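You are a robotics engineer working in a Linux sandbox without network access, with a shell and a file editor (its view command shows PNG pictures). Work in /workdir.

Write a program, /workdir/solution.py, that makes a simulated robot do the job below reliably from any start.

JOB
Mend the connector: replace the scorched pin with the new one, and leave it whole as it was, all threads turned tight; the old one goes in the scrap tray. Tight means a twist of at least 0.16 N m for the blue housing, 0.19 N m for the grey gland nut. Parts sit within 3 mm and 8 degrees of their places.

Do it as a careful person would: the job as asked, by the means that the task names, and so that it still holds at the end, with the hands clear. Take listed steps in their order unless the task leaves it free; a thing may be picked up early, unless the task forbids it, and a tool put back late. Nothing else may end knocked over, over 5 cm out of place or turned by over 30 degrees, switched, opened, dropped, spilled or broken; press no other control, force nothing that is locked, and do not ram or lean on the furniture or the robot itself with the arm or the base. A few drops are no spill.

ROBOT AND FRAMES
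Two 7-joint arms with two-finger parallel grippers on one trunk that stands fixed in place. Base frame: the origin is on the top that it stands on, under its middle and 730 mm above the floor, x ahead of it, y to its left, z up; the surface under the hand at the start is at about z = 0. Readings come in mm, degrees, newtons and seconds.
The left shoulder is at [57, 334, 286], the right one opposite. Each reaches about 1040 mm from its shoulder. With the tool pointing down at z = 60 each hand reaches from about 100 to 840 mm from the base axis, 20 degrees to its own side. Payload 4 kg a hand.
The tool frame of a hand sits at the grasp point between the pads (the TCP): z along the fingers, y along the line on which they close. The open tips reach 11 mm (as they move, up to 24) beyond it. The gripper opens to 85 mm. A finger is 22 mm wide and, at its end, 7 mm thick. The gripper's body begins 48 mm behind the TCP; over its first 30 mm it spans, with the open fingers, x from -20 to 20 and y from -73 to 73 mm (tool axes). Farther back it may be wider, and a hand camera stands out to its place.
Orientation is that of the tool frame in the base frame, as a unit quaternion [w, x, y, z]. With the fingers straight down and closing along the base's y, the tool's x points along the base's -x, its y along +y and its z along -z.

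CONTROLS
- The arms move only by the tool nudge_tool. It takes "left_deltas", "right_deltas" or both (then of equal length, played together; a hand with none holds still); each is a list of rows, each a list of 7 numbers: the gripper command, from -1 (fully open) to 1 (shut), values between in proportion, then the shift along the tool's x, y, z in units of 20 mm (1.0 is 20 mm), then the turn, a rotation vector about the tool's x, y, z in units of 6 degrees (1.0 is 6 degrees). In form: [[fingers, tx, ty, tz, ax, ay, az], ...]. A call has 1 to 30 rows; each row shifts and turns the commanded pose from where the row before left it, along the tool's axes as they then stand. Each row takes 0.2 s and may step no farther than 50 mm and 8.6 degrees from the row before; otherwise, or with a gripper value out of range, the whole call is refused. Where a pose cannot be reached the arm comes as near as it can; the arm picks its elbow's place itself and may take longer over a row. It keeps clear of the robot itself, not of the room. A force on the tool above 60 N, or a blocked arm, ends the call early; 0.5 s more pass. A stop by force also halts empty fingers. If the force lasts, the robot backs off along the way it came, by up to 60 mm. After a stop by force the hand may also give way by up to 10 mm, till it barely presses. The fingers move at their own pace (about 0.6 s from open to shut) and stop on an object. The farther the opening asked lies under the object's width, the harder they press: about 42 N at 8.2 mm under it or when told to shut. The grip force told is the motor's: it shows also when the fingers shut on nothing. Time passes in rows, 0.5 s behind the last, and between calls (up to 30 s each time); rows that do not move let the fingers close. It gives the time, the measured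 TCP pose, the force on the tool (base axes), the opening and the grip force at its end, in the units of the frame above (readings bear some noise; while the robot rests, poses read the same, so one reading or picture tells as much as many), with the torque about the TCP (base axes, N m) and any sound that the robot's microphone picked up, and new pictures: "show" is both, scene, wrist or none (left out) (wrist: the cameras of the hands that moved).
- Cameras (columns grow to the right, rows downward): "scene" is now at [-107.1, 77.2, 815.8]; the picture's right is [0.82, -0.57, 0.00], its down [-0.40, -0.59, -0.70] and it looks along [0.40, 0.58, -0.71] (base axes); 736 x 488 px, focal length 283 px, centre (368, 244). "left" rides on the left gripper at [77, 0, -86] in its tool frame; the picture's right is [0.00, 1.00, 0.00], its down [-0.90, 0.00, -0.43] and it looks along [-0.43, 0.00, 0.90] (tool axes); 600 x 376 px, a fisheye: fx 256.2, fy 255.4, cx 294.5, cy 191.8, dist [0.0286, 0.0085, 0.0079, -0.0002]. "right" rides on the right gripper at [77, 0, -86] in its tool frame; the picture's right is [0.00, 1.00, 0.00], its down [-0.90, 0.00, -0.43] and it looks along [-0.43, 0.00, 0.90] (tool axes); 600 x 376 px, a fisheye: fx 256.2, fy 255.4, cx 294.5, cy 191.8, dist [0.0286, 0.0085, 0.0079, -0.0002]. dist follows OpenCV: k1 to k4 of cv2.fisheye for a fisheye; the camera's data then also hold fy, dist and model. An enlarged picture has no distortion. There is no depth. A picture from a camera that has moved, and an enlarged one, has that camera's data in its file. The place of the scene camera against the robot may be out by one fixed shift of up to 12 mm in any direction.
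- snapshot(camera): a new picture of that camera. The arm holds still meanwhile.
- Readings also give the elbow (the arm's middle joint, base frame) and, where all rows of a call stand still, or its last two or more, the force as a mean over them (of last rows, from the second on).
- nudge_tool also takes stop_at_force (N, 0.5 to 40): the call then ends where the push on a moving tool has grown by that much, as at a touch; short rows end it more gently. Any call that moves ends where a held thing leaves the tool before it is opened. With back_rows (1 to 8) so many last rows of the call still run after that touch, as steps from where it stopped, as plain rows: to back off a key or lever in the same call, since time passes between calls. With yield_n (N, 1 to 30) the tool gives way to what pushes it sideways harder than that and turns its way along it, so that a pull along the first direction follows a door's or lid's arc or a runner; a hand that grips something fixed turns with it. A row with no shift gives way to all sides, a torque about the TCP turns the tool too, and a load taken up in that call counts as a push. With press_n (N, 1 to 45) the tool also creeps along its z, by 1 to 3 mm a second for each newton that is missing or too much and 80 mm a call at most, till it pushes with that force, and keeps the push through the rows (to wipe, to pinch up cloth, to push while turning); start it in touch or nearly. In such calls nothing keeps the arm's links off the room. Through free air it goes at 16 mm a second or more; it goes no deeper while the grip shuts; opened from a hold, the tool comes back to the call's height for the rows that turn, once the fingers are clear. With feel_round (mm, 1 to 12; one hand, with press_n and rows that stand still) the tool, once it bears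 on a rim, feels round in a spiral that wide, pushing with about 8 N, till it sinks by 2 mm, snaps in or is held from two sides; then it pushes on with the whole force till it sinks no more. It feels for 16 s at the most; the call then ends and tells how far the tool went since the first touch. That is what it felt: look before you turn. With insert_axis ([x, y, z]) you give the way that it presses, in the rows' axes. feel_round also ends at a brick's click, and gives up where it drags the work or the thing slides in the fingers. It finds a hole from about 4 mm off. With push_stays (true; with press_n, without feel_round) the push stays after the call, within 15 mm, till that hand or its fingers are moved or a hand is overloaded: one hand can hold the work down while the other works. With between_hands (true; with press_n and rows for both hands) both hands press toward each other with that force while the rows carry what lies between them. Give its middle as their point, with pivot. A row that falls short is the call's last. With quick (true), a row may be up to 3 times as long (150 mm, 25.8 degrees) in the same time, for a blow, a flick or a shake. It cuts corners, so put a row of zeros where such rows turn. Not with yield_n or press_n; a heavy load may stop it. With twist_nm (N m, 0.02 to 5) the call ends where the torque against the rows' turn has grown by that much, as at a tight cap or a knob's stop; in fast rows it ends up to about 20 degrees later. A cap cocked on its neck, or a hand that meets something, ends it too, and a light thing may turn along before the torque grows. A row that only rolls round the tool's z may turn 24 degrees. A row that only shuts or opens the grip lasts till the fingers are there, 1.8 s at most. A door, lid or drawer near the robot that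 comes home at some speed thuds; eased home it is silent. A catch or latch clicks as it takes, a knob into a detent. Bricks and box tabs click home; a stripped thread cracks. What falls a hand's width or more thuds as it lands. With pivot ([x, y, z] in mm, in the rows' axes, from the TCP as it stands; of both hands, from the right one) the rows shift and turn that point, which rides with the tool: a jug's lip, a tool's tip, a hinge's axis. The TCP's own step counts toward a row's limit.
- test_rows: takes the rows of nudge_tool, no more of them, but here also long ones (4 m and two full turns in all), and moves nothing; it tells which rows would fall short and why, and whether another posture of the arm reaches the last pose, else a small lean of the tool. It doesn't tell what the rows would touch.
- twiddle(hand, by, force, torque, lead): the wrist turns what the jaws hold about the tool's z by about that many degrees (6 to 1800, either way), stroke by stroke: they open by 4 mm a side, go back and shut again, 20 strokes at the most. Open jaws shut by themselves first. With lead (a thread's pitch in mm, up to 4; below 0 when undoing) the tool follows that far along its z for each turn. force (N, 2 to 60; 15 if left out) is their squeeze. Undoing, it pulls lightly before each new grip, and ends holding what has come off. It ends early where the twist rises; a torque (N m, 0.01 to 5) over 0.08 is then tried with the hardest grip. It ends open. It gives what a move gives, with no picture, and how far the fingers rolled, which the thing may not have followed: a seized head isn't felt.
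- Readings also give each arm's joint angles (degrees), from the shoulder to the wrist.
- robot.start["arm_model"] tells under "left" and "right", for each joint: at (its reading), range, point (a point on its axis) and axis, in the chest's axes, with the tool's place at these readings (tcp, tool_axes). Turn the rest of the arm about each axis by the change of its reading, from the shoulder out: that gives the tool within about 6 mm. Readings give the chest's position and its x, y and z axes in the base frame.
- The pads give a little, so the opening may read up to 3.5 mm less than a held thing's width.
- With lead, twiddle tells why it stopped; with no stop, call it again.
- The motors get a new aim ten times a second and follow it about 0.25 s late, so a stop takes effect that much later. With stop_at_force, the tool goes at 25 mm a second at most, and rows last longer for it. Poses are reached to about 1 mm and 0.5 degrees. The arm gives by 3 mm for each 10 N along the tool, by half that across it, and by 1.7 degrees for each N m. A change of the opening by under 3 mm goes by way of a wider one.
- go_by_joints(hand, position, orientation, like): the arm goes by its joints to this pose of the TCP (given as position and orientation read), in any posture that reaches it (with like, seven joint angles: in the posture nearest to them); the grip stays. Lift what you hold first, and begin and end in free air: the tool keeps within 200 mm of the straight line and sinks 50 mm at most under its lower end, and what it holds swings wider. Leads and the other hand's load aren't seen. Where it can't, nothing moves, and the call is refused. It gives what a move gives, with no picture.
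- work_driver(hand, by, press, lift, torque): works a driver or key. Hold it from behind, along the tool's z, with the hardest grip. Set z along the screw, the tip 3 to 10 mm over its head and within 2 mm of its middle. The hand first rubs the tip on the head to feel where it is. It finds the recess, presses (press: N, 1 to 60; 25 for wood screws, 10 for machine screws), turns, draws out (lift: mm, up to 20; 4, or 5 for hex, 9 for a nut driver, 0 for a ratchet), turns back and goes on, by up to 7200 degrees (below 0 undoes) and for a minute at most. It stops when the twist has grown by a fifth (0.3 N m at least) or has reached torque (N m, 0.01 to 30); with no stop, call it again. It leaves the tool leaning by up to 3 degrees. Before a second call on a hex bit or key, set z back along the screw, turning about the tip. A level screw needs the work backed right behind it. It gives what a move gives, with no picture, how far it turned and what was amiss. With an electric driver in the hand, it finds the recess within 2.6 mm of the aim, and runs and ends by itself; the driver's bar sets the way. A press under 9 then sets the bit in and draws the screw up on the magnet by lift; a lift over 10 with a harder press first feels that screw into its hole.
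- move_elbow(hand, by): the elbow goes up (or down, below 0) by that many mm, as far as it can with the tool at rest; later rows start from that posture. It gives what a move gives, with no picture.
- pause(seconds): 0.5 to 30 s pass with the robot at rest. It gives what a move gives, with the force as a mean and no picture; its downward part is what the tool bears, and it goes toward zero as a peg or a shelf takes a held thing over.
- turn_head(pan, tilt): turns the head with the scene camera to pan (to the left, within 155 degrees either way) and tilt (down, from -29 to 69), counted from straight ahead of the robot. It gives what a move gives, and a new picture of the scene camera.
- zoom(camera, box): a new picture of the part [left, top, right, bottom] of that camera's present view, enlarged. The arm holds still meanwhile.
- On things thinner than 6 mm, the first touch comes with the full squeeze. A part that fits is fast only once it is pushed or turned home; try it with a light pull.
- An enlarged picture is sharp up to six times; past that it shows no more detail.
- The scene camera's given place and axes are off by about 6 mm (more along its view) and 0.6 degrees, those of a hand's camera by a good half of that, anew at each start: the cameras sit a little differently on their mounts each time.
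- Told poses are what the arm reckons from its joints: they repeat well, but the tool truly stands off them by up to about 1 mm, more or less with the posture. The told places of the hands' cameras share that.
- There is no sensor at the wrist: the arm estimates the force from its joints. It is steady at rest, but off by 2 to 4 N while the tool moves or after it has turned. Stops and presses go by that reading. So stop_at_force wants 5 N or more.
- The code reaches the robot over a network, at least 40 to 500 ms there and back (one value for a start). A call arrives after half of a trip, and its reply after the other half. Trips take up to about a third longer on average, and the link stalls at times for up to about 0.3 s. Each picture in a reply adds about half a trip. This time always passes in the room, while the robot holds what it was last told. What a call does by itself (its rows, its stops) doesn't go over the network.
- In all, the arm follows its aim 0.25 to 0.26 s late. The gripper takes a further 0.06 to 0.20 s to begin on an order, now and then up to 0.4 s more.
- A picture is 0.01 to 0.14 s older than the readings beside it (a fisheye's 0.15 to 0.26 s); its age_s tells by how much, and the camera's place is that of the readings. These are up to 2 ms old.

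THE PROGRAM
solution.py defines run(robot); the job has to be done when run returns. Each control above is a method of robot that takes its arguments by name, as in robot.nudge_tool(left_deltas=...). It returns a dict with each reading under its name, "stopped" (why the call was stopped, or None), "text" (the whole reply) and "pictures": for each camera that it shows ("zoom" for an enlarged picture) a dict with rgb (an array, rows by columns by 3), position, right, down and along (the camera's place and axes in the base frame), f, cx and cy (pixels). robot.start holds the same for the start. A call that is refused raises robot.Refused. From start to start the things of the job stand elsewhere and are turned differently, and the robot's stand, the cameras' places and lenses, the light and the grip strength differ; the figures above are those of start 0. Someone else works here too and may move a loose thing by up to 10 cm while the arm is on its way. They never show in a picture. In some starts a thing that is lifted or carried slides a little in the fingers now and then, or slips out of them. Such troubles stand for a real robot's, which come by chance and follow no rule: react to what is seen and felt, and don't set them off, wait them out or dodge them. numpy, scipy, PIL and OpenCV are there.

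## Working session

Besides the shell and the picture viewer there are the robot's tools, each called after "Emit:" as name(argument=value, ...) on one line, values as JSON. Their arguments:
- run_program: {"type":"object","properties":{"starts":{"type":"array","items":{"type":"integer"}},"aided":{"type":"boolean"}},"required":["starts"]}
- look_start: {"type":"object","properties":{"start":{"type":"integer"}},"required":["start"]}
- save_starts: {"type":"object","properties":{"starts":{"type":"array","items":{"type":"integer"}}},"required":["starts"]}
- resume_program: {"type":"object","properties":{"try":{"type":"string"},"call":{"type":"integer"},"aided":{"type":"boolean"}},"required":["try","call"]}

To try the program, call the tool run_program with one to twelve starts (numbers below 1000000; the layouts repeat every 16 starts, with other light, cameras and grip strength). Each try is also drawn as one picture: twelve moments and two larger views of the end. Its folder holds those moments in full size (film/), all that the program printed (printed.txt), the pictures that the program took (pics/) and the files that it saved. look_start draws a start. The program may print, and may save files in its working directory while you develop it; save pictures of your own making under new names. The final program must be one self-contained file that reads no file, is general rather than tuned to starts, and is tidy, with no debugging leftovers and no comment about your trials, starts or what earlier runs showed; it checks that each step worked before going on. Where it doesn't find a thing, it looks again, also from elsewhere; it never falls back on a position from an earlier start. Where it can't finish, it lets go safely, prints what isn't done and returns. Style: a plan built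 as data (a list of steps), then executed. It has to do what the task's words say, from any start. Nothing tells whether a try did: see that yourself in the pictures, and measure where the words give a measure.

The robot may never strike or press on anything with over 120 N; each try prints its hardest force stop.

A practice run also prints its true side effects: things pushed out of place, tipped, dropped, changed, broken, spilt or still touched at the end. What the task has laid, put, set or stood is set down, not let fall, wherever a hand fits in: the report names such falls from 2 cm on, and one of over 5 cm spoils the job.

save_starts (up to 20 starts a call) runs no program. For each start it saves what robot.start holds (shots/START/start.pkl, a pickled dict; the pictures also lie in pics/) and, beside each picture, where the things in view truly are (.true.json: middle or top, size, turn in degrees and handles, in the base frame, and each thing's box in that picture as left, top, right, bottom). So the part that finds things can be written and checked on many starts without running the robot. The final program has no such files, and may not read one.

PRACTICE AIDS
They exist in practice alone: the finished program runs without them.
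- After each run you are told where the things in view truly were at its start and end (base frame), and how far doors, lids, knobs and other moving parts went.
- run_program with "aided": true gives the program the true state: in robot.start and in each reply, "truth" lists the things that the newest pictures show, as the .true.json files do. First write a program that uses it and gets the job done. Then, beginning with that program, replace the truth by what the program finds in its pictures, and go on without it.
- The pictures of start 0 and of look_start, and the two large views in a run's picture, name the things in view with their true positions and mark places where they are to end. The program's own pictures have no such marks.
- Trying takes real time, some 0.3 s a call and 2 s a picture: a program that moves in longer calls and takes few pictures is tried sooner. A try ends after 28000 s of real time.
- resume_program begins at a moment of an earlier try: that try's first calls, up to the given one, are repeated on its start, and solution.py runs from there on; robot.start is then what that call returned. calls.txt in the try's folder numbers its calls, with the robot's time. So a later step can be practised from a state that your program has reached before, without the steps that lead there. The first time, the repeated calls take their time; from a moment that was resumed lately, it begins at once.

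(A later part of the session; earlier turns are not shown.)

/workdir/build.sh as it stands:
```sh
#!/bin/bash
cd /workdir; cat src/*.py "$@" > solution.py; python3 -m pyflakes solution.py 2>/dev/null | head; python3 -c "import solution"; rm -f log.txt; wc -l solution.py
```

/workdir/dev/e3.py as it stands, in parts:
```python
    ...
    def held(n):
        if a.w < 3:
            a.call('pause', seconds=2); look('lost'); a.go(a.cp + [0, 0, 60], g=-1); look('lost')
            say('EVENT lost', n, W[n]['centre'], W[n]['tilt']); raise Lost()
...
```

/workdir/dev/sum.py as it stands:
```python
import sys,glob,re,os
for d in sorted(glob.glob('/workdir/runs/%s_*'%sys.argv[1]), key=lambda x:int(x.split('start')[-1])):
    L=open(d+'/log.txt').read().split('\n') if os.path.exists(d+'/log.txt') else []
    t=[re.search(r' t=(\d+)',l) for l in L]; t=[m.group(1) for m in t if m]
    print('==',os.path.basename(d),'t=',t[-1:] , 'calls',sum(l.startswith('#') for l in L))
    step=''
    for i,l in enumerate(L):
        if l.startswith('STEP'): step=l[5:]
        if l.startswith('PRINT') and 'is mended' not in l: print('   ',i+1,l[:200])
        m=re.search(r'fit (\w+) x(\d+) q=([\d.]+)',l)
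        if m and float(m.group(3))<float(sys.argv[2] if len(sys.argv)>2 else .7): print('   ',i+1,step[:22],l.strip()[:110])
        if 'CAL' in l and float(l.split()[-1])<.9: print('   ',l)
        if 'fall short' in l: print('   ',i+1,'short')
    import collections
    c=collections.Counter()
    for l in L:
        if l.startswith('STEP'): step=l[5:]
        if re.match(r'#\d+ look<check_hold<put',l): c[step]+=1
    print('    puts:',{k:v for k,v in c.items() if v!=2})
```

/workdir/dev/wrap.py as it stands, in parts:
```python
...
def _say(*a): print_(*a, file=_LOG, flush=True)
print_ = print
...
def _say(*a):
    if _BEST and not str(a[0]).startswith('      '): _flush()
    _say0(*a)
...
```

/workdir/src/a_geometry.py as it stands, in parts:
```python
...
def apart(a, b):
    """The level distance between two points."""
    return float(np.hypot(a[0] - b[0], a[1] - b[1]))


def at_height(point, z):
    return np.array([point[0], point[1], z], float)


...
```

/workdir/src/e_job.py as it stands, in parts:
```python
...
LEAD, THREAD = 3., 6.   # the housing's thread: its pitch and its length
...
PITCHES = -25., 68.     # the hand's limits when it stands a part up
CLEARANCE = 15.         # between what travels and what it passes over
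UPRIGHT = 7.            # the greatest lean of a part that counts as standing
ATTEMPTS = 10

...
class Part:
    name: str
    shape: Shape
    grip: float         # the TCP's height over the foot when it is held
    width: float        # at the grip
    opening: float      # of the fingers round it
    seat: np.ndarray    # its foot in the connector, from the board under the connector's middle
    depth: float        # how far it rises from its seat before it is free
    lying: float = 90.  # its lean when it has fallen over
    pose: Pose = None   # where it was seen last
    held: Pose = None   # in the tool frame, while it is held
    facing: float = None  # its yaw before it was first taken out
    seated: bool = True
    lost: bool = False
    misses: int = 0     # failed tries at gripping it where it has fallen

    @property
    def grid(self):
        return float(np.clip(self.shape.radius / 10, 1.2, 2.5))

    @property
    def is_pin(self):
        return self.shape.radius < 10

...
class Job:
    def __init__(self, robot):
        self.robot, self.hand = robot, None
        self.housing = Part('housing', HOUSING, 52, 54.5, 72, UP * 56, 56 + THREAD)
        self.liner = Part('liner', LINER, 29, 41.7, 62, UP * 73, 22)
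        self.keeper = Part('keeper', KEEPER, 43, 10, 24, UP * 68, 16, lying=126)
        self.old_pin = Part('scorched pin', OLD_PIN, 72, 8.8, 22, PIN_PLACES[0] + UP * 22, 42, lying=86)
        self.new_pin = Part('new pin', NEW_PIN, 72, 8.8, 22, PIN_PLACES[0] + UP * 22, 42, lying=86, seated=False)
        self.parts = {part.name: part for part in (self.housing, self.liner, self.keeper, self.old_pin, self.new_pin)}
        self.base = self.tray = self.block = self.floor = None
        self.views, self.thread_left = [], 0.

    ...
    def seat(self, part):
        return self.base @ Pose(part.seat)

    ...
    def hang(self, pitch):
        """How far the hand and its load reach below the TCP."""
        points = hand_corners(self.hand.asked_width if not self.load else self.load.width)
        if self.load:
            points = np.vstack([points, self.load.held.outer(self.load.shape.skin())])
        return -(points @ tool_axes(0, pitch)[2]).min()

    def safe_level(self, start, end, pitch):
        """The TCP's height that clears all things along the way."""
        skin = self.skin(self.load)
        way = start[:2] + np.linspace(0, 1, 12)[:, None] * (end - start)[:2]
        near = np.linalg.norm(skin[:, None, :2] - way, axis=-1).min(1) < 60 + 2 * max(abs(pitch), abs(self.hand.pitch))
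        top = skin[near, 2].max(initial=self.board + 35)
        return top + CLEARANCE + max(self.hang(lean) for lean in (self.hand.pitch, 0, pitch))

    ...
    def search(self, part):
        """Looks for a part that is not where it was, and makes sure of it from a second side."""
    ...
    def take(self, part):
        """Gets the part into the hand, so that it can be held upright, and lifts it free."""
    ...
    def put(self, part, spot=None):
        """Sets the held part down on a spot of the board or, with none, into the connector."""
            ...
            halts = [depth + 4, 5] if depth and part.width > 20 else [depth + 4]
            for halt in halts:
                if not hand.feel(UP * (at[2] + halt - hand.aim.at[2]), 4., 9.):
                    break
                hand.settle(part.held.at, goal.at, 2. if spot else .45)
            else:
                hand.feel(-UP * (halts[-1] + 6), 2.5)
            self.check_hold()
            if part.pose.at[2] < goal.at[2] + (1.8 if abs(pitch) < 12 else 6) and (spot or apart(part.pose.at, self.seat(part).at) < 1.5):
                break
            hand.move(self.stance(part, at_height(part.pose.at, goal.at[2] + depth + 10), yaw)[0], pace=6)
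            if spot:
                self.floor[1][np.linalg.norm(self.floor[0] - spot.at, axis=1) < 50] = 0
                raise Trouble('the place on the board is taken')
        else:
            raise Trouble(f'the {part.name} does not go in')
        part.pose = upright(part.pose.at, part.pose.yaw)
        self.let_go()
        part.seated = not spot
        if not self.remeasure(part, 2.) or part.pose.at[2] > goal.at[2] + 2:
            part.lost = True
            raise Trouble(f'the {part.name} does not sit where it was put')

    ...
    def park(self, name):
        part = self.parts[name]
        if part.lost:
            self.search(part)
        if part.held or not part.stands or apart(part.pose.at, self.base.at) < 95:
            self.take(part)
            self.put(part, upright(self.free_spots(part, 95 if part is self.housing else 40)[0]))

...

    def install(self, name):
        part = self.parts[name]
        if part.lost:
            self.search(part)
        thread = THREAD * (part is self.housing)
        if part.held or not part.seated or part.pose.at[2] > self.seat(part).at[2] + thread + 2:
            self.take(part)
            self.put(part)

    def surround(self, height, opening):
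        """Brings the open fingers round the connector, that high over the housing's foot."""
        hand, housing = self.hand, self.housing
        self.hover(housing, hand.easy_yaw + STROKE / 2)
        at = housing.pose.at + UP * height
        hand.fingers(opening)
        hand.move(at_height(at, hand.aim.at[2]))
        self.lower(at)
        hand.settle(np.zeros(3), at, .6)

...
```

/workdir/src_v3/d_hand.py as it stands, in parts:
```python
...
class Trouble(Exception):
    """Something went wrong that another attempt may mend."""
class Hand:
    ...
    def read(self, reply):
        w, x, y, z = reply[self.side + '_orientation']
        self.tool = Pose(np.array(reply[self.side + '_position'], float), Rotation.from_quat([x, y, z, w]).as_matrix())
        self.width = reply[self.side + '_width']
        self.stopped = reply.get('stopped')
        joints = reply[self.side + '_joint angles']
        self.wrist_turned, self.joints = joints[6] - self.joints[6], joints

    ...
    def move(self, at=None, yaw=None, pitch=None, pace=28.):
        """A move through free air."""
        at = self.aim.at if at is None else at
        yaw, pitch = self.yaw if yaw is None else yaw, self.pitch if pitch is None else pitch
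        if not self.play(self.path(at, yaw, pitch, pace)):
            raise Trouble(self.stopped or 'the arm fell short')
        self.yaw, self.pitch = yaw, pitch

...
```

```bash
cd /workdir && grep -n "STEP" runs/034_start37/log.txt; awk '/STEP put back the housing/{f=1} f{print; n++} n>60{exit}' runs/034_start37/log.txt | cut -c1-220
```

```text
1:STEP find the connector
25:STEP find the tray, the new pin and room to work
29:STEP unscrew the housing and set it aside
68:STEP set aside the liner with the cord clamp
97:STEP tell which pin is scorched
103:STEP set aside the pin keeper
127:STEP lay the scorched pin in the scrap tray
155:STEP put in the new pin
186:STEP put back the pin keeper
217:STEP put back the liner with the cord clamp
247:STEP put back the housing
891:STEP let go
STEP put back the housing
#191 move<fly_over<hover<grasp<take t=344 p=[398.9, 548.0, 160.9] yaw=-94 pit=-0.0 f=[0.0, 1.0, 0.0] w=62.4 j=[111, -28, 134, -75] 
#192 move<fly_over<hover<grasp<take t=348 p=[510.9, 657.1, 159.9] yaw=-184 pit=-0.2 f=[-1.0, 1.0, 0.0] w=62.4 j=[112, -54, 117, 9] 
#193 fingers<hover<grasp<take<install t=349 p=[510.4, 657.2, 160.2] yaw=-184 pit=0.0 f=[0.0, 0.0, 0.0] w=72.4 j=[112, -54, 117, 8] 
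#194 look<remeasure<hover<grasp<take<install zoom 
      fit HOUSING x2 q=0.86 at=[509.5, 658.2, 8.7] yaw=-134.2 lean=0.0 hand=[-0.3, -0.1, 151.8]
#195 move<grasp<take<install t=350 p=[510.3, 658.9, 160.4] yaw=-184 pit=0.0 f=[0.0, 2.0, 1.0] w=72.4 j=[112, -54, 117, 9] 
#196 feel<lower<grasp<take<install t=355 p=[510.0, 657.9, 59.1] yaw=-184 pit=-0.1 f=[-1.0, -2.0, 0.0] w=72.4 j=[113, -61, 122, 4] 
#197 settle<grasp<take<install t=356 p=[509.1, 658.8, 59.9] yaw=-184 pit=0.0 f=[0.0, -2.0, -1.0] w=72.4 j=[113, -61, 122, 4] 
#198 settle<grasp<take<install t=357 p=[509.8, 657.7, 59.7] yaw=-184 pit=0.0 f=[0.0, -2.0, -1.0] w=72.4 j=[113, -61, 122, 4] 
#199 settle<grasp<take<install t=358 p=[509.0, 658.6, 59.9] yaw=-184 pit=0.0 f=[0.0, -1.0, -2.0] w=72.4 j=[113, -61, 122, 4] 
#200 settle<grasp<take<install t=359 p=[509.6, 657.7, 60.1] yaw=-184 pit=0.0 f=[0.0, -2.0, -2.0] w=72.4 j=[113, -61, 122, 4] 
#201 fingers<close_on<grasp<take<install t=361 p=[509.6, 657.8, 60.1] yaw=-184 pit=0.0 f=[0.0, -1.0, -2.0] w=54.5 j=[113, -61, 122, 4] 
#202 feel<take<install t=362 p=[509.7, 657.8, 75.6] yaw=-184 pit=0.0 f=[0.0, 0.0, -2.0] w=54.5 j=[113, -60, 121, 5] 
#203 look<check_hold<take<install zoom 
      fit HOUSING x1 q=0.97 at=[509.8, 657.8, 24.7] yaw=-134.1 lean=0.5 hand=[0.5, 0.6, 51.1]
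#204 move<fly_over<put<install t=365 p=[510.1, 658.5, 192.2] yaw=-184 pit=0.0 f=[-0.0, -1.0, -0.0] w=53.2 j=[112, -52, 116, 10] 
#205 move<fly_over<put<install t=368 p=[399.1, 550.1, 192.6] yaw=-184 pit=0.0 f=[-2.0, 2.0, -0.0] w=53.2 j=[98, -37, 107, 0] 
#206 look<check_hold<put<install zoom 
      fit HOUSING x31 q=0.95 at=[399.3, 550.4, 126.1] yaw=-134.1 lean=0.0 hand=[0.8, 0.4, 66.4]
      fit BASE x1 q=0.84 at=[398.6, 549.2, 9.5] yaw=76.4 lean=0.0 hand=[0.5, 1.3, 183.0]
#207 move<put<install t=371 p=[398.1, 550.3, 197.3] yaw=-184 pit=0.0 f=[-1.0, -1.0, -1.0] w=53.2 j=[97, -37, 106, 0] 
#208 feel<put<install t=372 p=[398.2, 550.3, 197.1] yaw=-184 pit=0.0 f=[0.0, -0.0, -0.0] w=53.2 j=[97, -37, 106, 0] 
#209 settle<put<install t=373 p=[398.1, 550.1, 197.1] yaw=-184 pit=0.0 f=[1.0, 1.0, -1.0] w=53.2 j=[97, -37, 106, 0] 
#210 feel<put<install t=375 p=[398.7, 549.5, 186.8] yaw=-184 pit=0.1 f=[1.0, 1.0, 2.0] w=53.2 j=[98, -38, 107, 0] stopped in row 5 (left hand): the force on the tool changed by as much as was asked
#211 look<check_hold<put<install zoom 
      fit HOUSING x1 q=0.98 at=[398.9, 550.1, 120.5] yaw=-134.1 lean=0.0 hand=[0.6, 0.4, 66.4]
#212 move<put<install t=376 p=[398.8, 551.2, 203.6] yaw=-184 pit=0.0 f=[-1.0, 2.0, -1.0] w=53.2 j=[97, -37, 106, 0] 
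#213 look<check_hold<put<install zoom 
      fit HOUSING x1 q=0.98 at=[399.0, 551.3, 137.3] yaw=-134.1 lean=0.0 hand=[0.6, 0.4, 66.4]
      fit BASE x1 q=0.78 at=[398.5, 549.0, 9.5] yaw=76.4 lean=0.0 hand=[0.6, 2.4, 194.2]
#214 move<put<install t=378 p=[398.2, 550.1, 203.3] yaw=-184 pit=0.0 f=[0.0, 2.0, -0.0] w=53.2 j=[97, -37, 106, 0] 
#215 feel<put<install t=379 p=[398.1, 550.4, 197.7] yaw=-184 pit=0.0 f=[-0.0, -2.0, -0.0] w=53.2 j=[97, -37, 106, 0] 
#216 settle<put<install t=380 p=[397.7, 549.9, 197.8] yaw=-184 pit=0.0 f=[1.0, -2.0, -1.0] w=53.2 j=[97, -37, 106, 0] 
#217 feel<put<install t=382 p=[399.0, 549.1, 186.2] yaw=-184 pit=0.0 f=[-2.0, 0.0, 1.0] w=53.2 j=[98, -38, 107, -1] stopped in row 6 (left hand): the force on the tool changed by as much as was asked
#218 look<check_hold<put<install zoom 
      fit HOUSING x1 q=0.98 at=[399.1, 549.3, 120.0] yaw=-134.1 lean=0.0 hand=[0.5, 0.5, 66.4]
#219 move<put<install t=383 p=[399.4, 550.6, 204.6] yaw=-184 pit=0.0 f=[-3.0, -1.0, -2.0] w=53.2 j=[97, -37, 105, 0] 
#220 look<check_hold<put<install zoom 
      fit HOUSING x1 q=0.97 at=[399.3, 550.8, 137.8] yaw=-134.1 lean=0.0 hand=[0.4, 0.5, 66.4]
      fit BASE x1 q=0.78 at=[398.4, 549.0, 9.5] yaw=76.4 lean=0.0 hand=[0.1, 1.9, 194.7]
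#221 move<put<install t=384 p=[399.3, 550.5, 204.2] yaw=-184 pit=0.0 f=[-3.0, -0.0, -2.0] w=53.2 j=[97, -37, 105, 0] 
#222 feel<put<install t=386 p=[398.6, 549.7, 198.2] yaw=-184 pit=0.0 f=[1.0, 0.0, 2.0] w=53.2 j=[97, -37, 106, 0] 
#223 feel<put<install t=387 p=[399.5, 550.2, 186.6] yaw=-184 pit=0.1 f=[-1.0, -0.0, 1.0] w=53.2 j=[98, -38, 107, -1] stopped in row 6 (left hand): the force on the tool changed by as much as was asked
#224 look<check_hold<put<install zoom 
      fit HOUSING x1 q=0.98 at=[399.6, 550.4, 120.2] yaw=-134.1 lean=0.0 hand=[0.4, 0.5, 66.4]
#225 move<put<install t=389 p=[399.4, 551.5, 203.5] yaw=-184 pit=0.0 f=[0.0, 1.0, -2.0] w=53.2 j=[97, -37, 105, 0] 
#226 look<check_hold<put<install zoom 
      fit HOUSING x1 q=0.99 at=[399.2, 552.3, 137.4] yaw=-134.1 lean=0.0 hand=[0.4, 0.5, 66.4]
      fit BASE x1 q=0.77 at=[398.2, 549.7, 9.5] yaw=76.4 lean=0.0 hand=[0.0, 2.8, 194.3]
#227 move<put<install t=390 p=[397.3, 550.8, 203.2] yaw=-184 pit=0.0 f=[-1.0, 2.0, -1.0] w=53.2 j=[97, -37, 105, 0] 
#228 feel<put<install t=391 p=[397.3, 550.7, 197.8] yaw=-184 pit=0.0 f=[-1.0, -1.0, 1.0] w=53.2 j=[97, -37, 106, 0] 
#229 settle<put<install t=392 p=[397.4, 550.7, 197.9] yaw=-184 pit=0.0 f=[-1.0, -1.0, 0.0] w=53.2 j=[97, -37, 106, 0] 
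#230 settle<put<install t=393 p=[396.9, 550.2, 197.8] yaw=-184 pit=0.0 f=[-1.0, -1.0, -1.0] w=53.2 j=[97, -37, 105, 0] 
#231 feel<put<install t=395 p=[397.0, 550.4, 186.5] yaw=-184 pit=0.1 f=[1.0, -2.0, 1.0] w=53.2 j=[97, -38, 106, -1] stopped in row 5 (left hand): the force on the tool changed by as much as was asked
#232 look<check_hold<put<install zoom 
      fit HOUSING x1 q=0.98 at=[396.9, 550.6, 120.5] yaw=-134.1 lean=0.0 hand=[0.4, 0.7, 66.3]
#233 move<put<install t=397 p=[396.9, 552.5, 204.5] yaw=-184 pit=0.0 f=[1.0, -2.0, -2.0] w=53.2 j=[96, -37, 105, 0] 
#234 look<check_hold<put<install zoom 
      fit HOUSING x1 q=0.97 at=[396.8, 552.6, 138.0] yaw=-134.1 lean=0.0 hand=[0.4, 0.7, 66.3]
      fit BASE x1 q=0.78 at=[398.5, 549.2, 9.5] yaw=76.4 lean=0.0 hand=[2.8, 3.6, 194.7]
```

```bash
cd /workdir && awk '/STEP lay the scorched/{f=1} /STEP put in the new/{exit} f{print}' runs/034_start41/log.txt | cut -c1-220; cat runs/034_start41/printed.txt | cut -c1-250 | head -60
```

```text
STEP lay the scorched pin in the scrap tray
#95 move<fly_over<hover<grasp<take t=185 p=[403.7, 662.0, 132.6] yaw=-127 pit=0.1 f=[0.0, -1.0, -2.0] w=24.4 j=[-49, 33, -8, -14] 
#96 move<fly_over<hover<grasp<take t=187 p=[403.6, 560.3, 132.4] yaw=-105 pit=0.1 f=[0.0, 0.0, -2.0] w=24.4 j=[-36, 26, -2, -42] 
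#97 fingers<hover<grasp<take<scrap t=189 p=[403.6, 560.2, 132.3] yaw=-105 pit=0.1 f=[1.0, 0.0, -2.0] w=22.3 j=[-36, 26, -2, -42] 
#98 look<remeasure<hover<grasp<take<scrap zoom 
      fit BASE x1 q=0.88 at=[400.3, 547.9, 9.7] yaw=74.5 lean=0.0 hand=[-13.9, -1.0, 122.7]
      fit OLD_PIN x2 q=0.98 at=[404.0, 560.3, 31.8] yaw=74.5 lean=0.0 hand=[-0.8, -0.6, 100.7]
#99 move<grasp<take<scrap t=190 p=[404.5, 559.8, 132.2] yaw=-105 pit=0.1 f=[0.0, 1.0, -2.0] w=22.3 j=[-35, 26, -2, -42] 
#100 feel<lower<grasp<take<scrap t=192 p=[404.0, 560.1, 103.5] yaw=-105 pit=0.1 f=[1.0, -2.0, 2.0] w=22.3 j=[-35, 29, -2, -42] 
#101 fingers<close_on<grasp<take<scrap t=193 p=[403.7, 560.1, 103.3] yaw=-105 pit=0.1 f=[-0.0, -1.0, 2.0] w=8.8 j=[-35, 29, -2, -42] 
#102 feel<take<scrap t=196 p=[404.3, 560.4, 158.6] yaw=-105 pit=0.1 f=[-1.0, 1.0, -2.0] w=8.8 j=[-36, 24, -4, -42] 
#103 look<check_hold<take<scrap zoom 
      fit OLD_PIN x1 q=0.94 at=[404.6, 560.8, 87.8] yaw=74.5 lean=0.8 hand=[-0.5, -0.8, 70.9]
#104 move<fly_over<look_at_tray<scrap t=198 p=[404.1, 560.4, 178.0] yaw=-105 pit=0.1 f=[-0.0, 1.0, -1.0] w=8.8 j=[-36, 22, -3, -42] 
#105 move<fly_over<look_at_tray<scrap t=201 p=[263.4, 456.4, 176.9] yaw=-107 pit=-25.1 f=[1.0, 2.0, -0.0] w=8.8 j=[-50, 18, -5, -21] 
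#106 snapshot<look_at_tray<scrap snapshot 
#107 look<check_hold<scrap zoom 
      fit OLD_PIN x1 q=0.99 at=[255.1, 428.0, 112.9] yaw=73.3 lean=25.3 hand=[-0.5, -0.7, 70.8]
#108 reaches<can_lay<<genexpr><scrap test_rows every row is in reach
#109 move<fly_over<lay<scrap t=203 p=[261.5, 458.5, 157.6] yaw=-119 pit=-25.1 f=[-1.0, 1.0, 1.0] w=8.8 j=[-50, 22, -9, -17] 
#110 feel<lower<lay<scrap t=207 p=[261.0, 457.9, 81.7] yaw=-119 pit=-25.1 f=[1.0, 1.0, 0.0] w=8.8 j=[-49, 32, -8, -15] 
#111 lay<scrap t=210 p=[275.6, 484.6, 46.4] yaw=-119 pit=-25.3 f=[1.0, -0.0, 4.0] w=8.8 j=[-49, 39, -7, -14] 
#112 fingers<lay<scrap t=212 p=[275.5, 484.7, 46.5] yaw=-119 pit=-25.5 f=[-1.0, 2.0, -2.0] w=21.6 j=[-49, 39, -7, -14] 
#113 move<lay<scrap t=214 p=[274.6, 483.8, 75.2] yaw=-119 pit=-24.9 f=[1.0, -0.0, -3.0] w=21.6 j=[-49, 34, -7, -14] 
#114 move<fly_over<look_at_tray<lies_in_tray<scra t=215 p=[275.1, 483.5, 114.4] yaw=-119 pit=-24.8 f=[1.0, -1.0, -4.0] w=21.6 j=[-49, 29, -7, -15] 
#115 move<fly_over<look_at_tray<lies_in_tray<scra t=217 p=[260.7, 458.9, 169.3] yaw=-107 pit=-24.8 f=[1.0, 1.0, -4.0] w=21.6 j=[-51, 19, -5, -21] 
#116 snapshot<look_at_tray<lies_in_tray<scrap snapshot 
#117 look<lies_in_tray<scrap zoom 
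The connector is mended and the scorched pin lies in the scrap tray.
```

View /workdir/runs/034_start37/film.png

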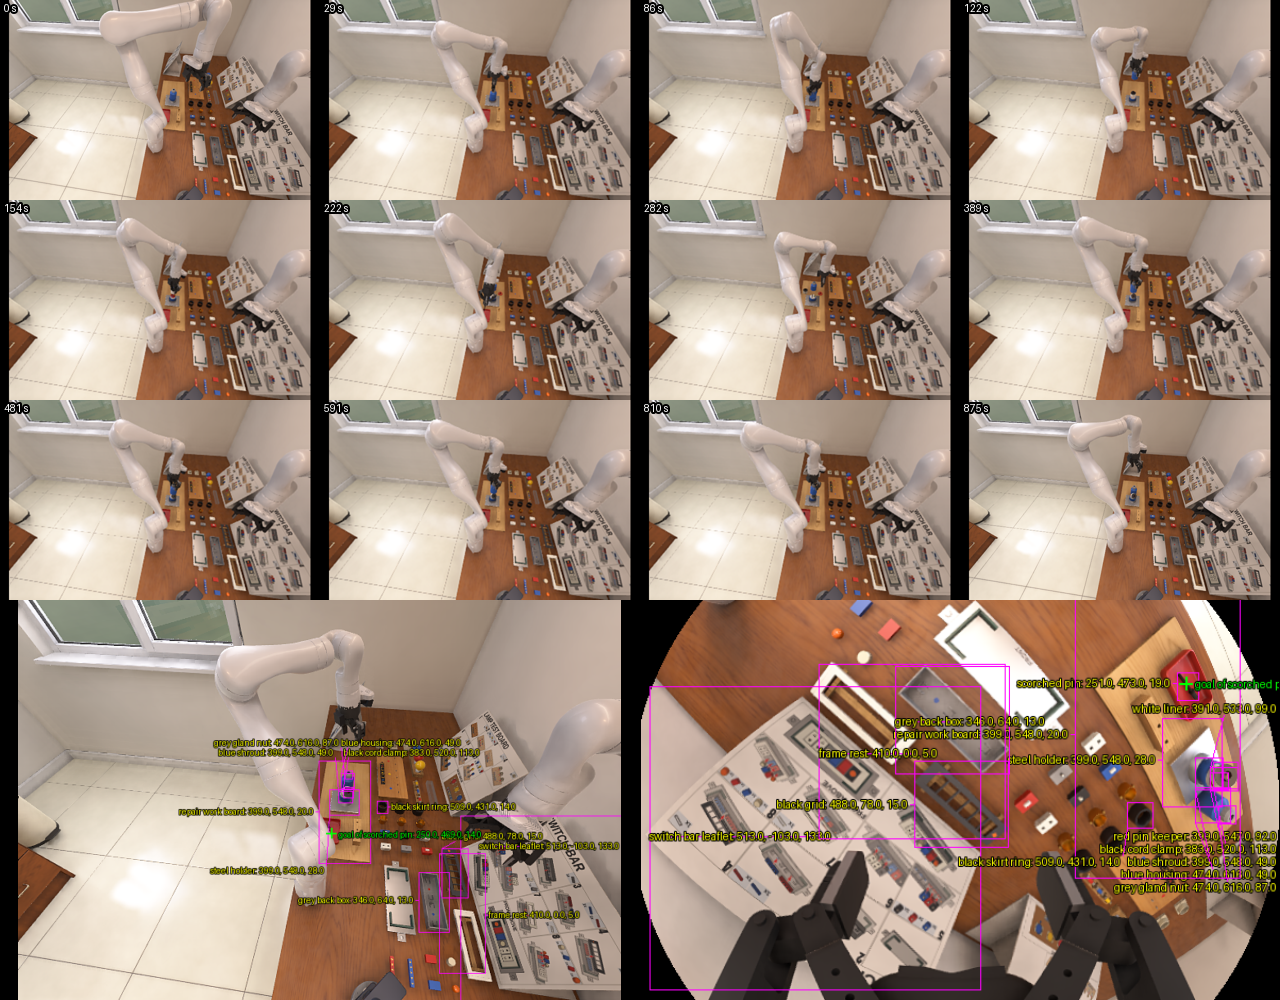

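```bash
cd /workdir && rm -rf src_v4 && cp -r src src_v4 && python3 - <<'EOF'
p='src/e_job.py'; s=open(p).read()
def rep(a,b):
    global s
    assert s.count(a)==1,(s.count(a),a)
    s=s.replace(a,b)
rep("""CLEARANCE = 15.         # between what travels and what it passes over
""","""CLEARANCE = 15.         # between what travels and what it passes over
SLIDE = 22.             # how far a carried part may slide down before it leaves the fingers
""")
rep("""        return top + CLEARANCE + max(self.hang(lean) for lean in (self.hand.pitch, 0, pitch))""",
"""        return top + CLEARANCE + SLIDE * bool(self.load) + max(self.hang(lean) for lean in (self.hand.pitch, 0, pitch))""")
rep("""    misses: int = 0     # failed tries at gripping it where it has fallen
""","""    blocked: bool = False  # it has not gone into the connector
    misses: int = 0     # failed tries at gripping it where it has fallen
""")
rep("""            if part.pose.at[2] < goal.at[2] + (1.8 if abs(pitch) < 12 else 6) and (spot or apart(part.pose.at, self.seat(part).at) < 1.5):
                break
""","""            down = part.pose.at[2] < goal.at[2] + (1.8 if abs(pitch) < 12 else 6)
            if down and (spot or apart(part.pose.at, self.seat(part).at) < 2.5):
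                break
""")
rep("""        else:
            raise Trouble(f'the {part.name} does not go in')
""","""        else:
            part.blocked = True
            raise Trouble(f'the {part.name} does not go in')
""")
rep("""    def install(self, name):
        part = self.parts[name]
        if part.lost:
            self.search(part)
        thread = THREAD * (part is self.housing)
        if part.held or not part.seated or part.pose.at[2] > self.seat(part).at[2] + thread + 2:
            self.take(part)
            self.put(part)
""","""    def install(self, name):
        \"\"\"Puts the part into the connector; where it does not go in, the parts under it are seen to first.\"\"\"
        part = self.parts[name]
        under = self.stack[:self.stack.index(part)]
        if part.blocked and under:
            self.park(name)
            under[-1].lost, part.blocked = True, False
        for part in [*under, part]:
            if part.lost:
                self.search(part)
            thread = THREAD * (part is self.housing)
            if part.held or not part.seated or part.pose.at[2] > self.seat(part).at[2] + thread + 2:
                self.take(part)
                self.put(part)
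""")
open(p,'w').write(s)
EOF
grep -n "dataclass" src/*.py
```

```text
src/a_geometry.py:7:from dataclasses import dataclass, field
src/a_geometry.py:53:@dataclass
src/b_shapes.py:7:@dataclass
src/e_job.py:16:@dataclass
```

```bash
cd /workdir && python3 - <<'EOF'
p='src/e_job.py'; s=open(p).read()
def rep(a,b):
    global s
    assert s.count(a)==1,(s.count(a),a)
    s=s.replace(a,b)
i=s.index("    def install(self, name):"); j=s.index("    def surround(")
s=s[:i]+'''    def install(self, name):
        """Puts the part into the connector; if it has not gone in, the part under it is seen to first."""
        part = self.parts[name]
        if part.under:
            if part.blocked:
                self.park(name)
                self.parts[part.under].lost, part.blocked = True, False
            self.install(part.under)
        if part.lost:
            self.search(part)
        thread = THREAD * (part is self.housing)
        if part.held or not part.seated or part.pose.at[2] > self.seat(part).at[2] + thread + 2:
            self.take(part)
            self.put(part)

'''+s[j:]
rep("""    lying: float = 90.  # its lean when it has fallen over
""","""    under: str = None   # the part that goes in before it
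    lying: float = 90.  # its lean when it has fallen over
""")
rep("UP * 56, 56 + THREAD)","UP * 56, 56 + THREAD, 'liner')")
rep("UP * 73, 22)","UP * 73, 22, 'keeper')")
rep("UP * 68, 16, lying=126)","UP * 68, 16, 'new pin', lying=126)")
open(p,'w').write(s)
EOF
cat > dev/noslide.py <<'EOF'

SLIDE = 0.
EOF
./build.sh dev/wrap.py dev/noslide.py
```

```text
1582 solution.py
```

Emit:
run_program(starts=[37])

```text
start 37: the program ran to its end; ended at 505 s after 254 calls; force stops 0; side effects: none; picture: runs/035_start37/film.png
truly, at the start (base frame, mm): new pin middle [354.0, 424.0, 43.0], turned -135.0 degrees; blue shroud middle [399.0, 548.0, 49.0], turned -135.0 degrees; blue housing middle [400.0, 548.0, 105.0], turned -135.0 degrees; grey gland nut middle [400.0, 548.0, 143.0], turned -135.0 degrees; scrap top [251.0, 470.0, 14.0], turned -135.0 degrees; grey back box middle [346.0, 64.0, 13.0], turned -135.0 degrees; switch bar leaflet middle [513.0, -103.0, 133.0], turned -135.0 degrees; frame rest middle [410.0, 0.0, 5.0], turned -135.0 degrees; black grid middle [488.0, 78.0, 15.0], turned -135.0 degrees; white face plate middle [332.0, -78.0, 15.0], turned -135.0 degrees; red switch module middle [481.0, 184.0, 13.0], turned -135.0 degrees; grey dimmer module middle [428.0, 237.0, 14.0], turned -135.0 degrees; cream dimmer knob middle [247.0, -71.0, 8.0], turned -135.0 degrees; red rocker middle [209.0, -32.0, 6.0], turned -135.0 degrees; white outlet module middle [523.0, 226.0, 11.0], turned -135.0 degrees; white outlet module middle [375.0, 290.0, 11.0], turned -135.0 degrees
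truly, at the end (base frame, mm): new pin middle [403.0, 562.0, 63.0], turned -135.0 degrees; black cord clamp middle [399.0, 550.0, 119.0], turned -136.0 degrees; blue shroud middle [399.0, 549.0, 49.0], turned -135.0 degrees; blue housing middle [399.0, 548.0, 105.0], turned 156.0 degrees; grey gland nut middle [399.0, 548.0, 143.0], turned 156.0 degrees; scorched pin middle [251.0, 474.0, 19.0], turned 150.0 degrees; scrap top [251.0, 470.0, 14.0], turned -135.0 degrees; steel holder middle [399.0, 548.0, 28.0], turned -135.0 degrees; repair work board middle [399.0, 548.0, 20.0], turned -135.0 degrees; black skirt ring middle [509.0, 431.0, 14.0], turned -135.0 degrees; scrap tray middle [251.0, 470.0, 21.0], turned -135.0 degrees; grey back box middle [346.0, 64.0, 13.0], turned -135.0 degrees; switch bar leaflet middle [513.0, -103.0, 133.0], turned -135.0 degrees; brass lamp shell middle [460.0, 382.0, 13.0], turned -135.0 degrees; frame rest middle [410.0, 0.0, 5.0], turned -135.0 degrees; black grid middle [488.0, 78.0, 15.0], turned -135.0 degrees
The connector is mended and the scorched pin lies in the scrap tray.
```

```bash
cd /workdir && python3 dev/sum.py 035 0.6; awk '/STEP put back the housing/{f=1} /STEP screw the housing/{exit} f{print}' runs/035_start37/log.txt | cut -c1-200
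```

```text
== 035_start37 t= ['505'] calls 254
    puts: {'put back the housing': 4}
STEP put back the housing
#185 move<fly_over<hover<grasp<take t=338 p=[397.8, 550.5, 160.9] yaw=-184 pit=0.0 f=[0.0, 0.0, 2.0] w=62.4 j=[99, -40, 110, -3] 
#186 move<fly_over<hover<grasp<take t=340 p=[510.4, 657.9, 160.4] yaw=-184 pit=0.2 f=[-1.0, 0.0, 0.0] w=62.4 j=[112, -53, 118, 9] 
#187 fingers<hover<grasp<take<install t=341 p=[510.3, 658.0, 160.6] yaw=-184 pit=0.2 f=[-0.0, 0.0, 1.0] w=72.4 j=[112, -53, 118, 9] 
#188 look<remeasure<hover<grasp<take<install zoom 
      fit HOUSING x2 q=0.86 at=[511.5, 657.8, 9.0] yaw=-134.0 lean=0.0 hand=[1.3, 0.8, 151.4]
#189 move<grasp<take<install t=343 p=[510.3, 657.9, 160.5] yaw=-184 pit=0.2 f=[-1.0, 0.0, 1.0] w=72.4 j=[112, -53, 118, 9] 
#190 feel<lower<grasp<take<install t=347 p=[510.5, 657.9, 59.8] yaw=-184 pit=0.2 f=[-1.0, 2.0, 1.0] w=72.4 j=[113, -61, 122, 4] 
#191 settle<grasp<take<install t=348 p=[511.1, 657.6, 60.3] yaw=-184 pit=0.2 f=[0.0, 1.0, 1.0] w=72.4 j=[113, -61, 122, 4] 
#192 fingers<close_on<grasp<take<install t=350 p=[511.5, 658.1, 60.5] yaw=-184 pit=0.2 f=[0.0, 1.0, -0.0] w=54.5 j=[113, -61, 122, 4] 
#193 feel<take<install t=352 p=[511.6, 658.6, 76.3] yaw=-184 pit=0.2 f=[-1.0, -1.0, 1.0] w=54.5 j=[113, -59, 122, 5] 
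#194 look<check_hold<take<install zoom 
      fit HOUSING x1 q=0.95 at=[512.3, 658.6, 24.9] yaw=-133.9 lean=0.7 hand=[0.9, 0.7, 51.3]
#195 move<fly_over<put<install t=355 p=[511.2, 658.2, 193.4] yaw=-184 pit=0.2 f=[-1.0, -1.0, 1.0] w=54.5 j=[113, -51, 117, 11] 
#196 move<fly_over<put<install t=358 p=[398.0, 549.6, 193.8] yaw=-184 pit=0.0 f=[-2.0, 1.0, -1.0] w=54.5 j=[98, -37, 107, 0] 
#197 look<check_hold<put<install zoom 
      fit HOUSING x1 q=0.93 at=[398.7, 549.9, 142.7] yaw=-133.8 lean=1.1 hand=[1.0, 0.6, 51.2]
      fit BASE x1 q=0.86 at=[398.7, 549.4, 9.5] yaw=75.5 lean=0.0 hand=[1.5, 0.4, 184.3]
#198 move<put<install t=359 p=[398.1, 549.7, 193.7] yaw=-184 pit=0.0 f=[-2.0, 1.0, -1.0] w=54.5 j=[98, -37, 107, 0] 
#199 feel<put<install t=360 p=[398.0, 549.3, 182.2] yaw=-184 pit=0.0 f=[2.0, -0.0, 0.0] w=54.5 j=[98, -38, 109, 0] 
#200 settle<put<install t=361 p=[398.0, 550.5, 182.7] yaw=-184 pit=0.0 f=[3.0, -0.0, 0.0] w=54.5 j=[98, -38, 109, 0] 
#201 feel<put<install t=365 p=[397.4, 550.4, 127.5] yaw=-184 pit=0.0 f=[-1.0, -1.0, -1.0] w=54.5 j=[102, -42, 114, -5] 
#202 feel<put<install t=366 p=[397.9, 550.7, 124.6] yaw=-184 pit=0.0 f=[-1.0, 0.0, -0.0] w=54.5 j=[102, -42, 114, -5] stopped in row 5 (left hand): the force on the tool changed by as much as was aske
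#203 look<check_hold<put<install zoom 
      fit HOUSING x1 q=0.91 at=[398.3, 550.7, 73.5] yaw=-133.9 lean=1.1 hand=[1.0, 0.6, 51.2]
#204 move<put<install t=370 p=[397.6, 550.5, 188.2] yaw=-184 pit=0.0 f=[-2.0, 1.0, -1.0] w=54.5 j=[98, -38, 107, 0] 
#205 look<check_hold<put<install zoom 
      fit HOUSING x1 q=0.93 at=[398.4, 550.7, 137.0] yaw=-133.8 lean=1.2 hand=[1.0, 0.6, 51.2]
      fit BASE x1 q=0.87 at=[398.7, 549.4, 9.5] yaw=75.5 lean=0.0 hand=[1.9, 1.3, 178.7]
#206 move<put<install t=371 p=[397.8, 548.6, 188.3] yaw=-184 pit=0.0 f=[-1.0, -1.0, -1.0] w=54.5 j=[98, -38, 107, 0] 
#207 feel<put<install t=372 p=[397.7, 549.1, 181.7] yaw=-184 pit=0.0 f=[2.0, -1.0, 0.0] w=54.5 j=[98, -38, 108, -1] 
#208 settle<put<install t=373 p=[398.2, 550.1, 182.2] yaw=-184 pit=0.0 f=[2.0, 0.0, -1.0] w=54.5 j=[98, -38, 108, -1] 
#209 feel<put<install t=376 p=[398.1, 550.0, 127.4] yaw=-184 pit=0.0 f=[-1.0, 2.0, -1.0] w=54.5 j=[102, -42, 114, -5] 
#210 feel<put<install t=378 p=[398.7, 548.8, 122.9] yaw=-184 pit=-0.2 f=[0.0, -0.0, 1.0] w=54.5 j=[103, -42, 115, -6] stopped in row 5 (left hand): the force on the tool changed by as much as was aske
#211 look<check_hold<put<install zoom 
      fit HOUSING x1 q=0.87 at=[399.4, 549.1, 71.6] yaw=-133.9 lean=1.1 hand=[1.3, 0.6, 51.2]
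#212 fingers<let_go<put<install t=380 p=[397.6, 549.6, 123.0] yaw=-184 pit=-0.1 f=[1.0, -0.0, 1.0] w=72.0 j=[102, -42, 115, -6] 
#213 move<let_go<put<install t=382 p=[397.9, 550.4, 186.1] yaw=-184 pit=-0.1 f=[1.0, -2.0, -0.0] w=72.0 j=[98, -38, 108, 0] 
#214 look<remeasure<put<install zoom 
      fit HOUSING x6 q=0.87 at=[399.2, 549.1, 71.3] yaw=75.5 lean=0.0 hand=[2.3, 2.2, 114.9]
```

```bash
cd /workdir && cat > dev/clip.py <<'EOF'

# ======== development fault injection: the carried housing clips the cord clamp once
import random as _random
_fly, _clipped = Job.fly_over, []
def _fly_over(self, at, yaw, pitch=0.):
    if self.load is self.housing and self.liner.seated and not self.housing.seated and apart(at, self.base.at) < 10 and not _clipped:
        _clipped.append(1)
        deep = _random.uniform(1, 6)
        level = self.board + 118 - deep + self.housing.held.at[2]
        _say('FAULT clip', round(deep, 1)); print_('FAULT clip', round(deep, 1))
        self.hand.move(at_height(self.hand.aim.at, level), pace=18)
        self.hand.move(at_height(at, level), yaw, pitch, 18)
    return _fly(self, at, yaw, pitch)
Job.fly_over = _fly_over
EOF
./build.sh dev/wrap.py dev/clip.py
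```

```text
1594 solution.py
```

Emit:
run_program(starts=[37,2,7,12])

```text
start 37: the program ran to its end; ended at 543 s after 283 calls; force stops 0; side effects: none; picture: runs/036_start37/film.png
truly, at the start (base frame, mm): new pin middle [354.0, 424.0, 43.0], turned -135.0 degrees; blue shroud middle [399.0, 548.0, 49.0], turned -135.0 degrees; blue housing middle [400.0, 548.0, 105.0], turned -135.0 degrees; grey gland nut middle [400.0, 548.0, 143.0], turned -135.0 degrees; scrap top [251.0, 470.0, 14.0], turned -135.0 degrees; grey back box middle [346.0, 64.0, 13.0], turned -135.0 degrees; switch bar leaflet middle [513.0, -103.0, 133.0], turned -135.0 degrees; frame rest middle [410.0, 0.0, 5.0], turned -135.0 degrees; black grid middle [488.0, 78.0, 15.0], turned -135.0 degrees; white face plate middle [332.0, -78.0, 15.0], turned -135.0 degrees; red switch module middle [481.0, 184.0, 13.0], turned -135.0 degrees; grey dimmer module middle [428.0, 237.0, 14.0], turned -135.0 degrees; cream dimmer knob middle [247.0, -71.0, 8.0], turned -135.0 degrees; red rocker middle [209.0, -32.0, 6.0], turned -135.0 degrees; white outlet module middle [523.0, 226.0, 11.0], turned -135.0 degrees; white outlet module middle [375.0, 290.0, 11.0], turned -135.0 degrees
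truly, at the end (base frame, mm): new pin middle [402.0, 561.0, 63.0], turned -147.0 degrees; white liner middle [346.0, 497.0, 41.0], turned 55.0 degrees; black cord clamp middle [343.0, 493.0, 20.0], turned 66.0 degrees; blue shroud middle [399.0, 549.0, 49.0], turned -135.0 degrees; blue housing middle [400.0, 548.0, 105.0], turned 156.0 degrees; grey gland nut middle [400.0, 548.0, 143.0], turned 156.0 degrees; scorched pin middle [251.0, 474.0, 19.0], turned 149.0 degrees; scrap top [251.0, 469.0, 14.0], turned -135.0 degrees; steel holder middle [400.0, 548.0, 28.0], turned -135.0 degrees; repair work board middle [400.0, 548.0, 20.0], turned -135.0 degrees; black skirt ring middle [509.0, 431.0, 14.0], turned -135.0 degrees; scrap tray middle [251.0, 469.0, 21.0], turned -135.0 degrees; grey back box middle [346.0, 64.0, 13.0], turned -135.0 degrees; switch bar leaflet middle [513.0, -103.0, 133.0], turned -135.0 degrees; brass lamp shell middle [460.0, 382.0, 13.0], turned -135.0 degrees; frame rest middle [410.0, 0.0, 5.0], turned -135.0 degrees
FAULT clip 1.6
The connector is mended and the scorched pin lies in the scrap tray.

start 2: the program ran to its end; ended at 2078 s after 1322 calls; force stops 0; side effects: none; picture: runs/036_start2/film.png
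truly, at the start (base frame, mm): new pin middle [354.0, 495.0, 43.0], turned -135.0 degrees; blue shroud middle [399.0, 619.0, 49.0], turned -135.0 degrees; blue housing middle [400.0, 619.0, 105.0], turned -135.0 degrees; grey gland nut middle [400.0, 619.0, 143.0], turned -135.0 degrees; scrap top [251.0, 541.0, 14.0], turned -135.0 degrees; switch bar leaflet middle [513.0, -32.0, 133.0], turned -135.0 degrees; frame rest middle [410.0, 71.0, 5.0], turned -135.0 degrees; white face plate middle [332.0, -7.0, 15.0], turned -135.0 degrees; black grid middle [488.0, 148.0, 15.0], turned -135.0 degrees; steel holder middle [400.0, 619.0, 28.0], turned -135.0 degrees; grey back box middle [347.0, 134.0, 13.0], turned -135.0 degrees; scrap tray middle [251.0, 541.0, 21.0], turned -135.0 degrees; repair work board middle [400.0, 619.0, 20.0], turned -135.0 degrees; brass lamp shell middle [460.0, 452.0, 13.0], turned -135.0 degrees; blue switch module middle [417.0, 403.0, 13.0], turned -135.0 degrees; black skirt ring middle [509.0, 502.0, 14.0], turned -135.0 degrees
truly, at the end (base frame, mm): new pin middle [403.0, 631.0, 63.0], turned -134.0 degrees; blue pin middle [387.0, 616.0, 63.0], turned -134.0 degrees; green pin middle [409.0, 610.0, 64.0], turned -135.0 degrees; red pin keeper middle [399.0, 616.0, 92.0], turned -138.0 degrees; white liner middle [392.0, 605.0, 96.0], turned -137.0 degrees; black cord clamp middle [386.0, 594.0, 112.0], turned -137.0 degrees; blue shroud middle [399.0, 619.0, 49.0], turned -135.0 degrees; blue housing middle [513.0, 709.0, 49.0], turned 154.0 degrees; grey gland nut middle [513.0, 709.0, 87.0], turned 154.0 degrees; scorched pin middle [253.0, 543.0, 19.0], turned 151.0 degrees; scrap top [250.0, 540.0, 14.0], turned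 -135.0 degrees; steel holder middle [399.0, 619.0, 28.0], turned -135.0 degrees; repair work board middle [399.0, 619.0, 20.0], turned -135.0 degrees; switch bar leaflet middle [513.0, -32.0, 133.0], turned -135.0 degrees; black skirt ring middle [509.0, 502.0, 14.0], turned -135.0 degrees; scrap tray middle [250.0, 540.0, 21.0], turned -135.0 degrees
FAULT clip 1.5
put back the housing: the housing does not go in
put back the housing: the liner is not to be seen
put back the housing: the liner is not to be seen
put back the housing: the liner is not to be seen
put back the housing: the liner is not to be seen
put back the housing: the liner is not to be seen
put back the housing: the liner is not to be seen
put back the housing: the liner is not to be seen
put back the housing: the liner is not to be seen
put back the housing: the liner is not to be seen
Not done: put back the housing; screw the housing tight; screw the gland nut tight

start 7: the program ran to its end; ended at 2280 s after 1352 calls; force stops 0; side effects: none; picture: runs/036_start7/film.png
truly, at the start (base frame, mm): new pin middle [354.0, 424.0, 43.0], turned -135.0 degrees; black cord clamp middle [400.0, 548.0, 119.0], turned -135.0 degrees; blue shroud middle [399.0, 548.0, 49.0], turned -135.0 degrees; blue housing middle [400.0, 548.0, 105.0], turned -135.0 degrees; grey gland nut middle [400.0, 548.0, 143.0], turned -135.0 degrees; scrap top [251.0, 470.0, 14.0], turned -135.0 degrees; grey back box middle [346.0, 64.0, 13.0], turned -135.0 degrees; frame rest middle [410.0, 0.0, 5.0], turned -135.0 degrees; switch bar leaflet middle [513.0, -103.0, 133.0], turned -135.0 degrees; black grid middle [488.0, 78.0, 15.0], turned -135.0 degrees; steel holder middle [400.0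, 548.0, 28.0], turned -135.0 degrees; white face plate middle [332.0, -78.0, 15.0], turned -135.0 degrees; black skirt ring middle [509.0, 431.0, 14.0], turned -135.0 degrees; repair work board middle [400.0, 548.0, 20.0], turned -135.0 degrees; red switch module middle [481.0, 184.0, 13.0], turned -135.0 degrees; brass lamp shell middle [460.0, 382.0, 13.0], turned -135.0 degrees
truly, at the end (base frame, mm): new pin middle [402.0, 560.0, 63.0], turned -134.0 degrees; blue pin middle [387.0, 545.0, 63.0], turned -135.0 degrees; green pin middle [408.0, 539.0, 63.0], turned -134.0 degrees; red pin keeper middle [399.0, 547.0, 92.0], turned -135.0 degrees; white liner middle [384.0, 540.0, 99.0], turned -127.0 degrees; black cord clamp middle [371.0, 532.0, 113.0], turned -127.0 degrees; blue shroud middle [400.0, 548.0, 49.0], turned -135.0 degrees; blue housing middle [516.0, 636.0, 49.0], turned 156.0 degrees; grey gland nut middle [516.0, 636.0, 87.0], turned 156.0 degrees; scorched pin middle [249.0, 473.0, 19.0], turned 145.0 degrees; scrap top [250.0, 469.0, 14.0], turned -135.0 degrees; steel holder middle [400.0, 548.0, 28.0], turned -135.0 degrees; grey back box middle [346.0, 64.0, 13.0], turned -135.0 degrees; repair work board middle [400.0, 548.0, 20.0], turned -135.0 degrees; frame rest middle [410.0, 0.0, 5.0], turned -135.0 degrees; switch bar leaflet middle [513.0, -103.0, 133.0], turned -135.0 degrees
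FAULT clip 3.3
put back the housing: the housing does not go in
put back the housing: the liner is not to be seen
put back the housing: the liner is not to be seen
put back the housing: the liner is not to be seen
put back the housing: the liner is not to be seen
put back the housing: the liner is not to be seen
put back the housing: the liner is not to be seen
put back the housing: the liner is not to be seen
put back the housing: the liner is not to be seen
put back the housing: the liner is not to be seen
Not done: put back the housing; screw the housing tight; screw the gland nut tight

start 12: the program ran to its end; ended at 500 s after 261 calls; force stops 0; side effects: none; picture: runs/036_start12/film.png
truly, at the start (base frame, mm): new pin middle [354.0, 424.0, 43.0], turned -135.0 degrees; black cord clamp middle [400.0, 548.0, 119.0], turned -135.0 degrees; blue shroud middle [399.0, 548.0, 49.0], turned -135.0 degrees; blue housing middle [400.0, 548.0, 105.0], turned -135.0 degrees; grey gland nut middle [400.0, 548.0, 143.0], turned -135.0 degrees; scrap top [251.0, 470.0, 14.0], turned -135.0 degrees; switch bar leaflet middle [513.0, -103.0, 133.0], turned -135.0 degrees; grey back box middle [346.0, 64.0, 13.0], turned -135.0 degrees; frame rest middle [410.0, 0.0, 5.0], turned -135.0 degrees; white face plate middle [332.0, -78.0, 15.0], turned -135.0 degrees; black grid middle [488.0, 78.0, 15.0], turned -135.0 degrees; steel holder middle [400.0, 548.0, 28.0], turned -135.0 degrees; black skirt ring middle [509.0, 431.0, 14.0], turned -135.0 degrees; cream dimmer knob middle [247.0, -71.0, 8.0], turned -135.0 degrees; repair work board middle [400.0, 548.0, 20.0], turned -135.0 degrees; brass lamp shell middle [460.0, 382.0, 13.0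], turned -135.0 degrees
truly, at the end (base frame, mm): new pin middle [404.0, 559.0, 63.0], turned -137.0 degrees; blue pin middle [388.0, 544.0, 63.0], turned -136.0 degrees; green pin middle [409.0, 538.0, 63.0], turned -136.0 degrees; white liner middle [346.0, 489.0, 35.0], turned 70.0 degrees; black cord clamp middle [341.0, 471.0, 23.0], turned 87.0 degrees; blue shroud middle [400.0, 548.0, 49.0], turned -136.0 degrees; blue housing middle [400.0, 548.0, 105.0], turned 150.0 degrees; grey gland nut middle [400.0, 548.0, 143.0], turned 150.0 degrees; scorched pin middle [249.0, 472.0, 19.0], turned 148.0 degrees; scrap top [250.0, 468.0, 14.0], turned -135.0 degrees; steel holder middle [400.0, 548.0, 28.0], turned -136.0 degrees; repair work board middle [400.0, 548.0, 20.0], turned -135.0 degrees; black skirt ring middle [509.0, 431.0, 14.0], turned -135.0 degrees; scrap tray middle [250.0, 468.0, 21.0], turned -135.0 degrees; brass lamp shell middle [460.0, 382.0, 13.0], turned -135.0 degrees; switch bar leaflet middle [513.0, -103.0, 133.0], turned -135.0 degrees
FAULT clip 2.5
The connector is mended and the scorched pin lies in the scrap tray.
```

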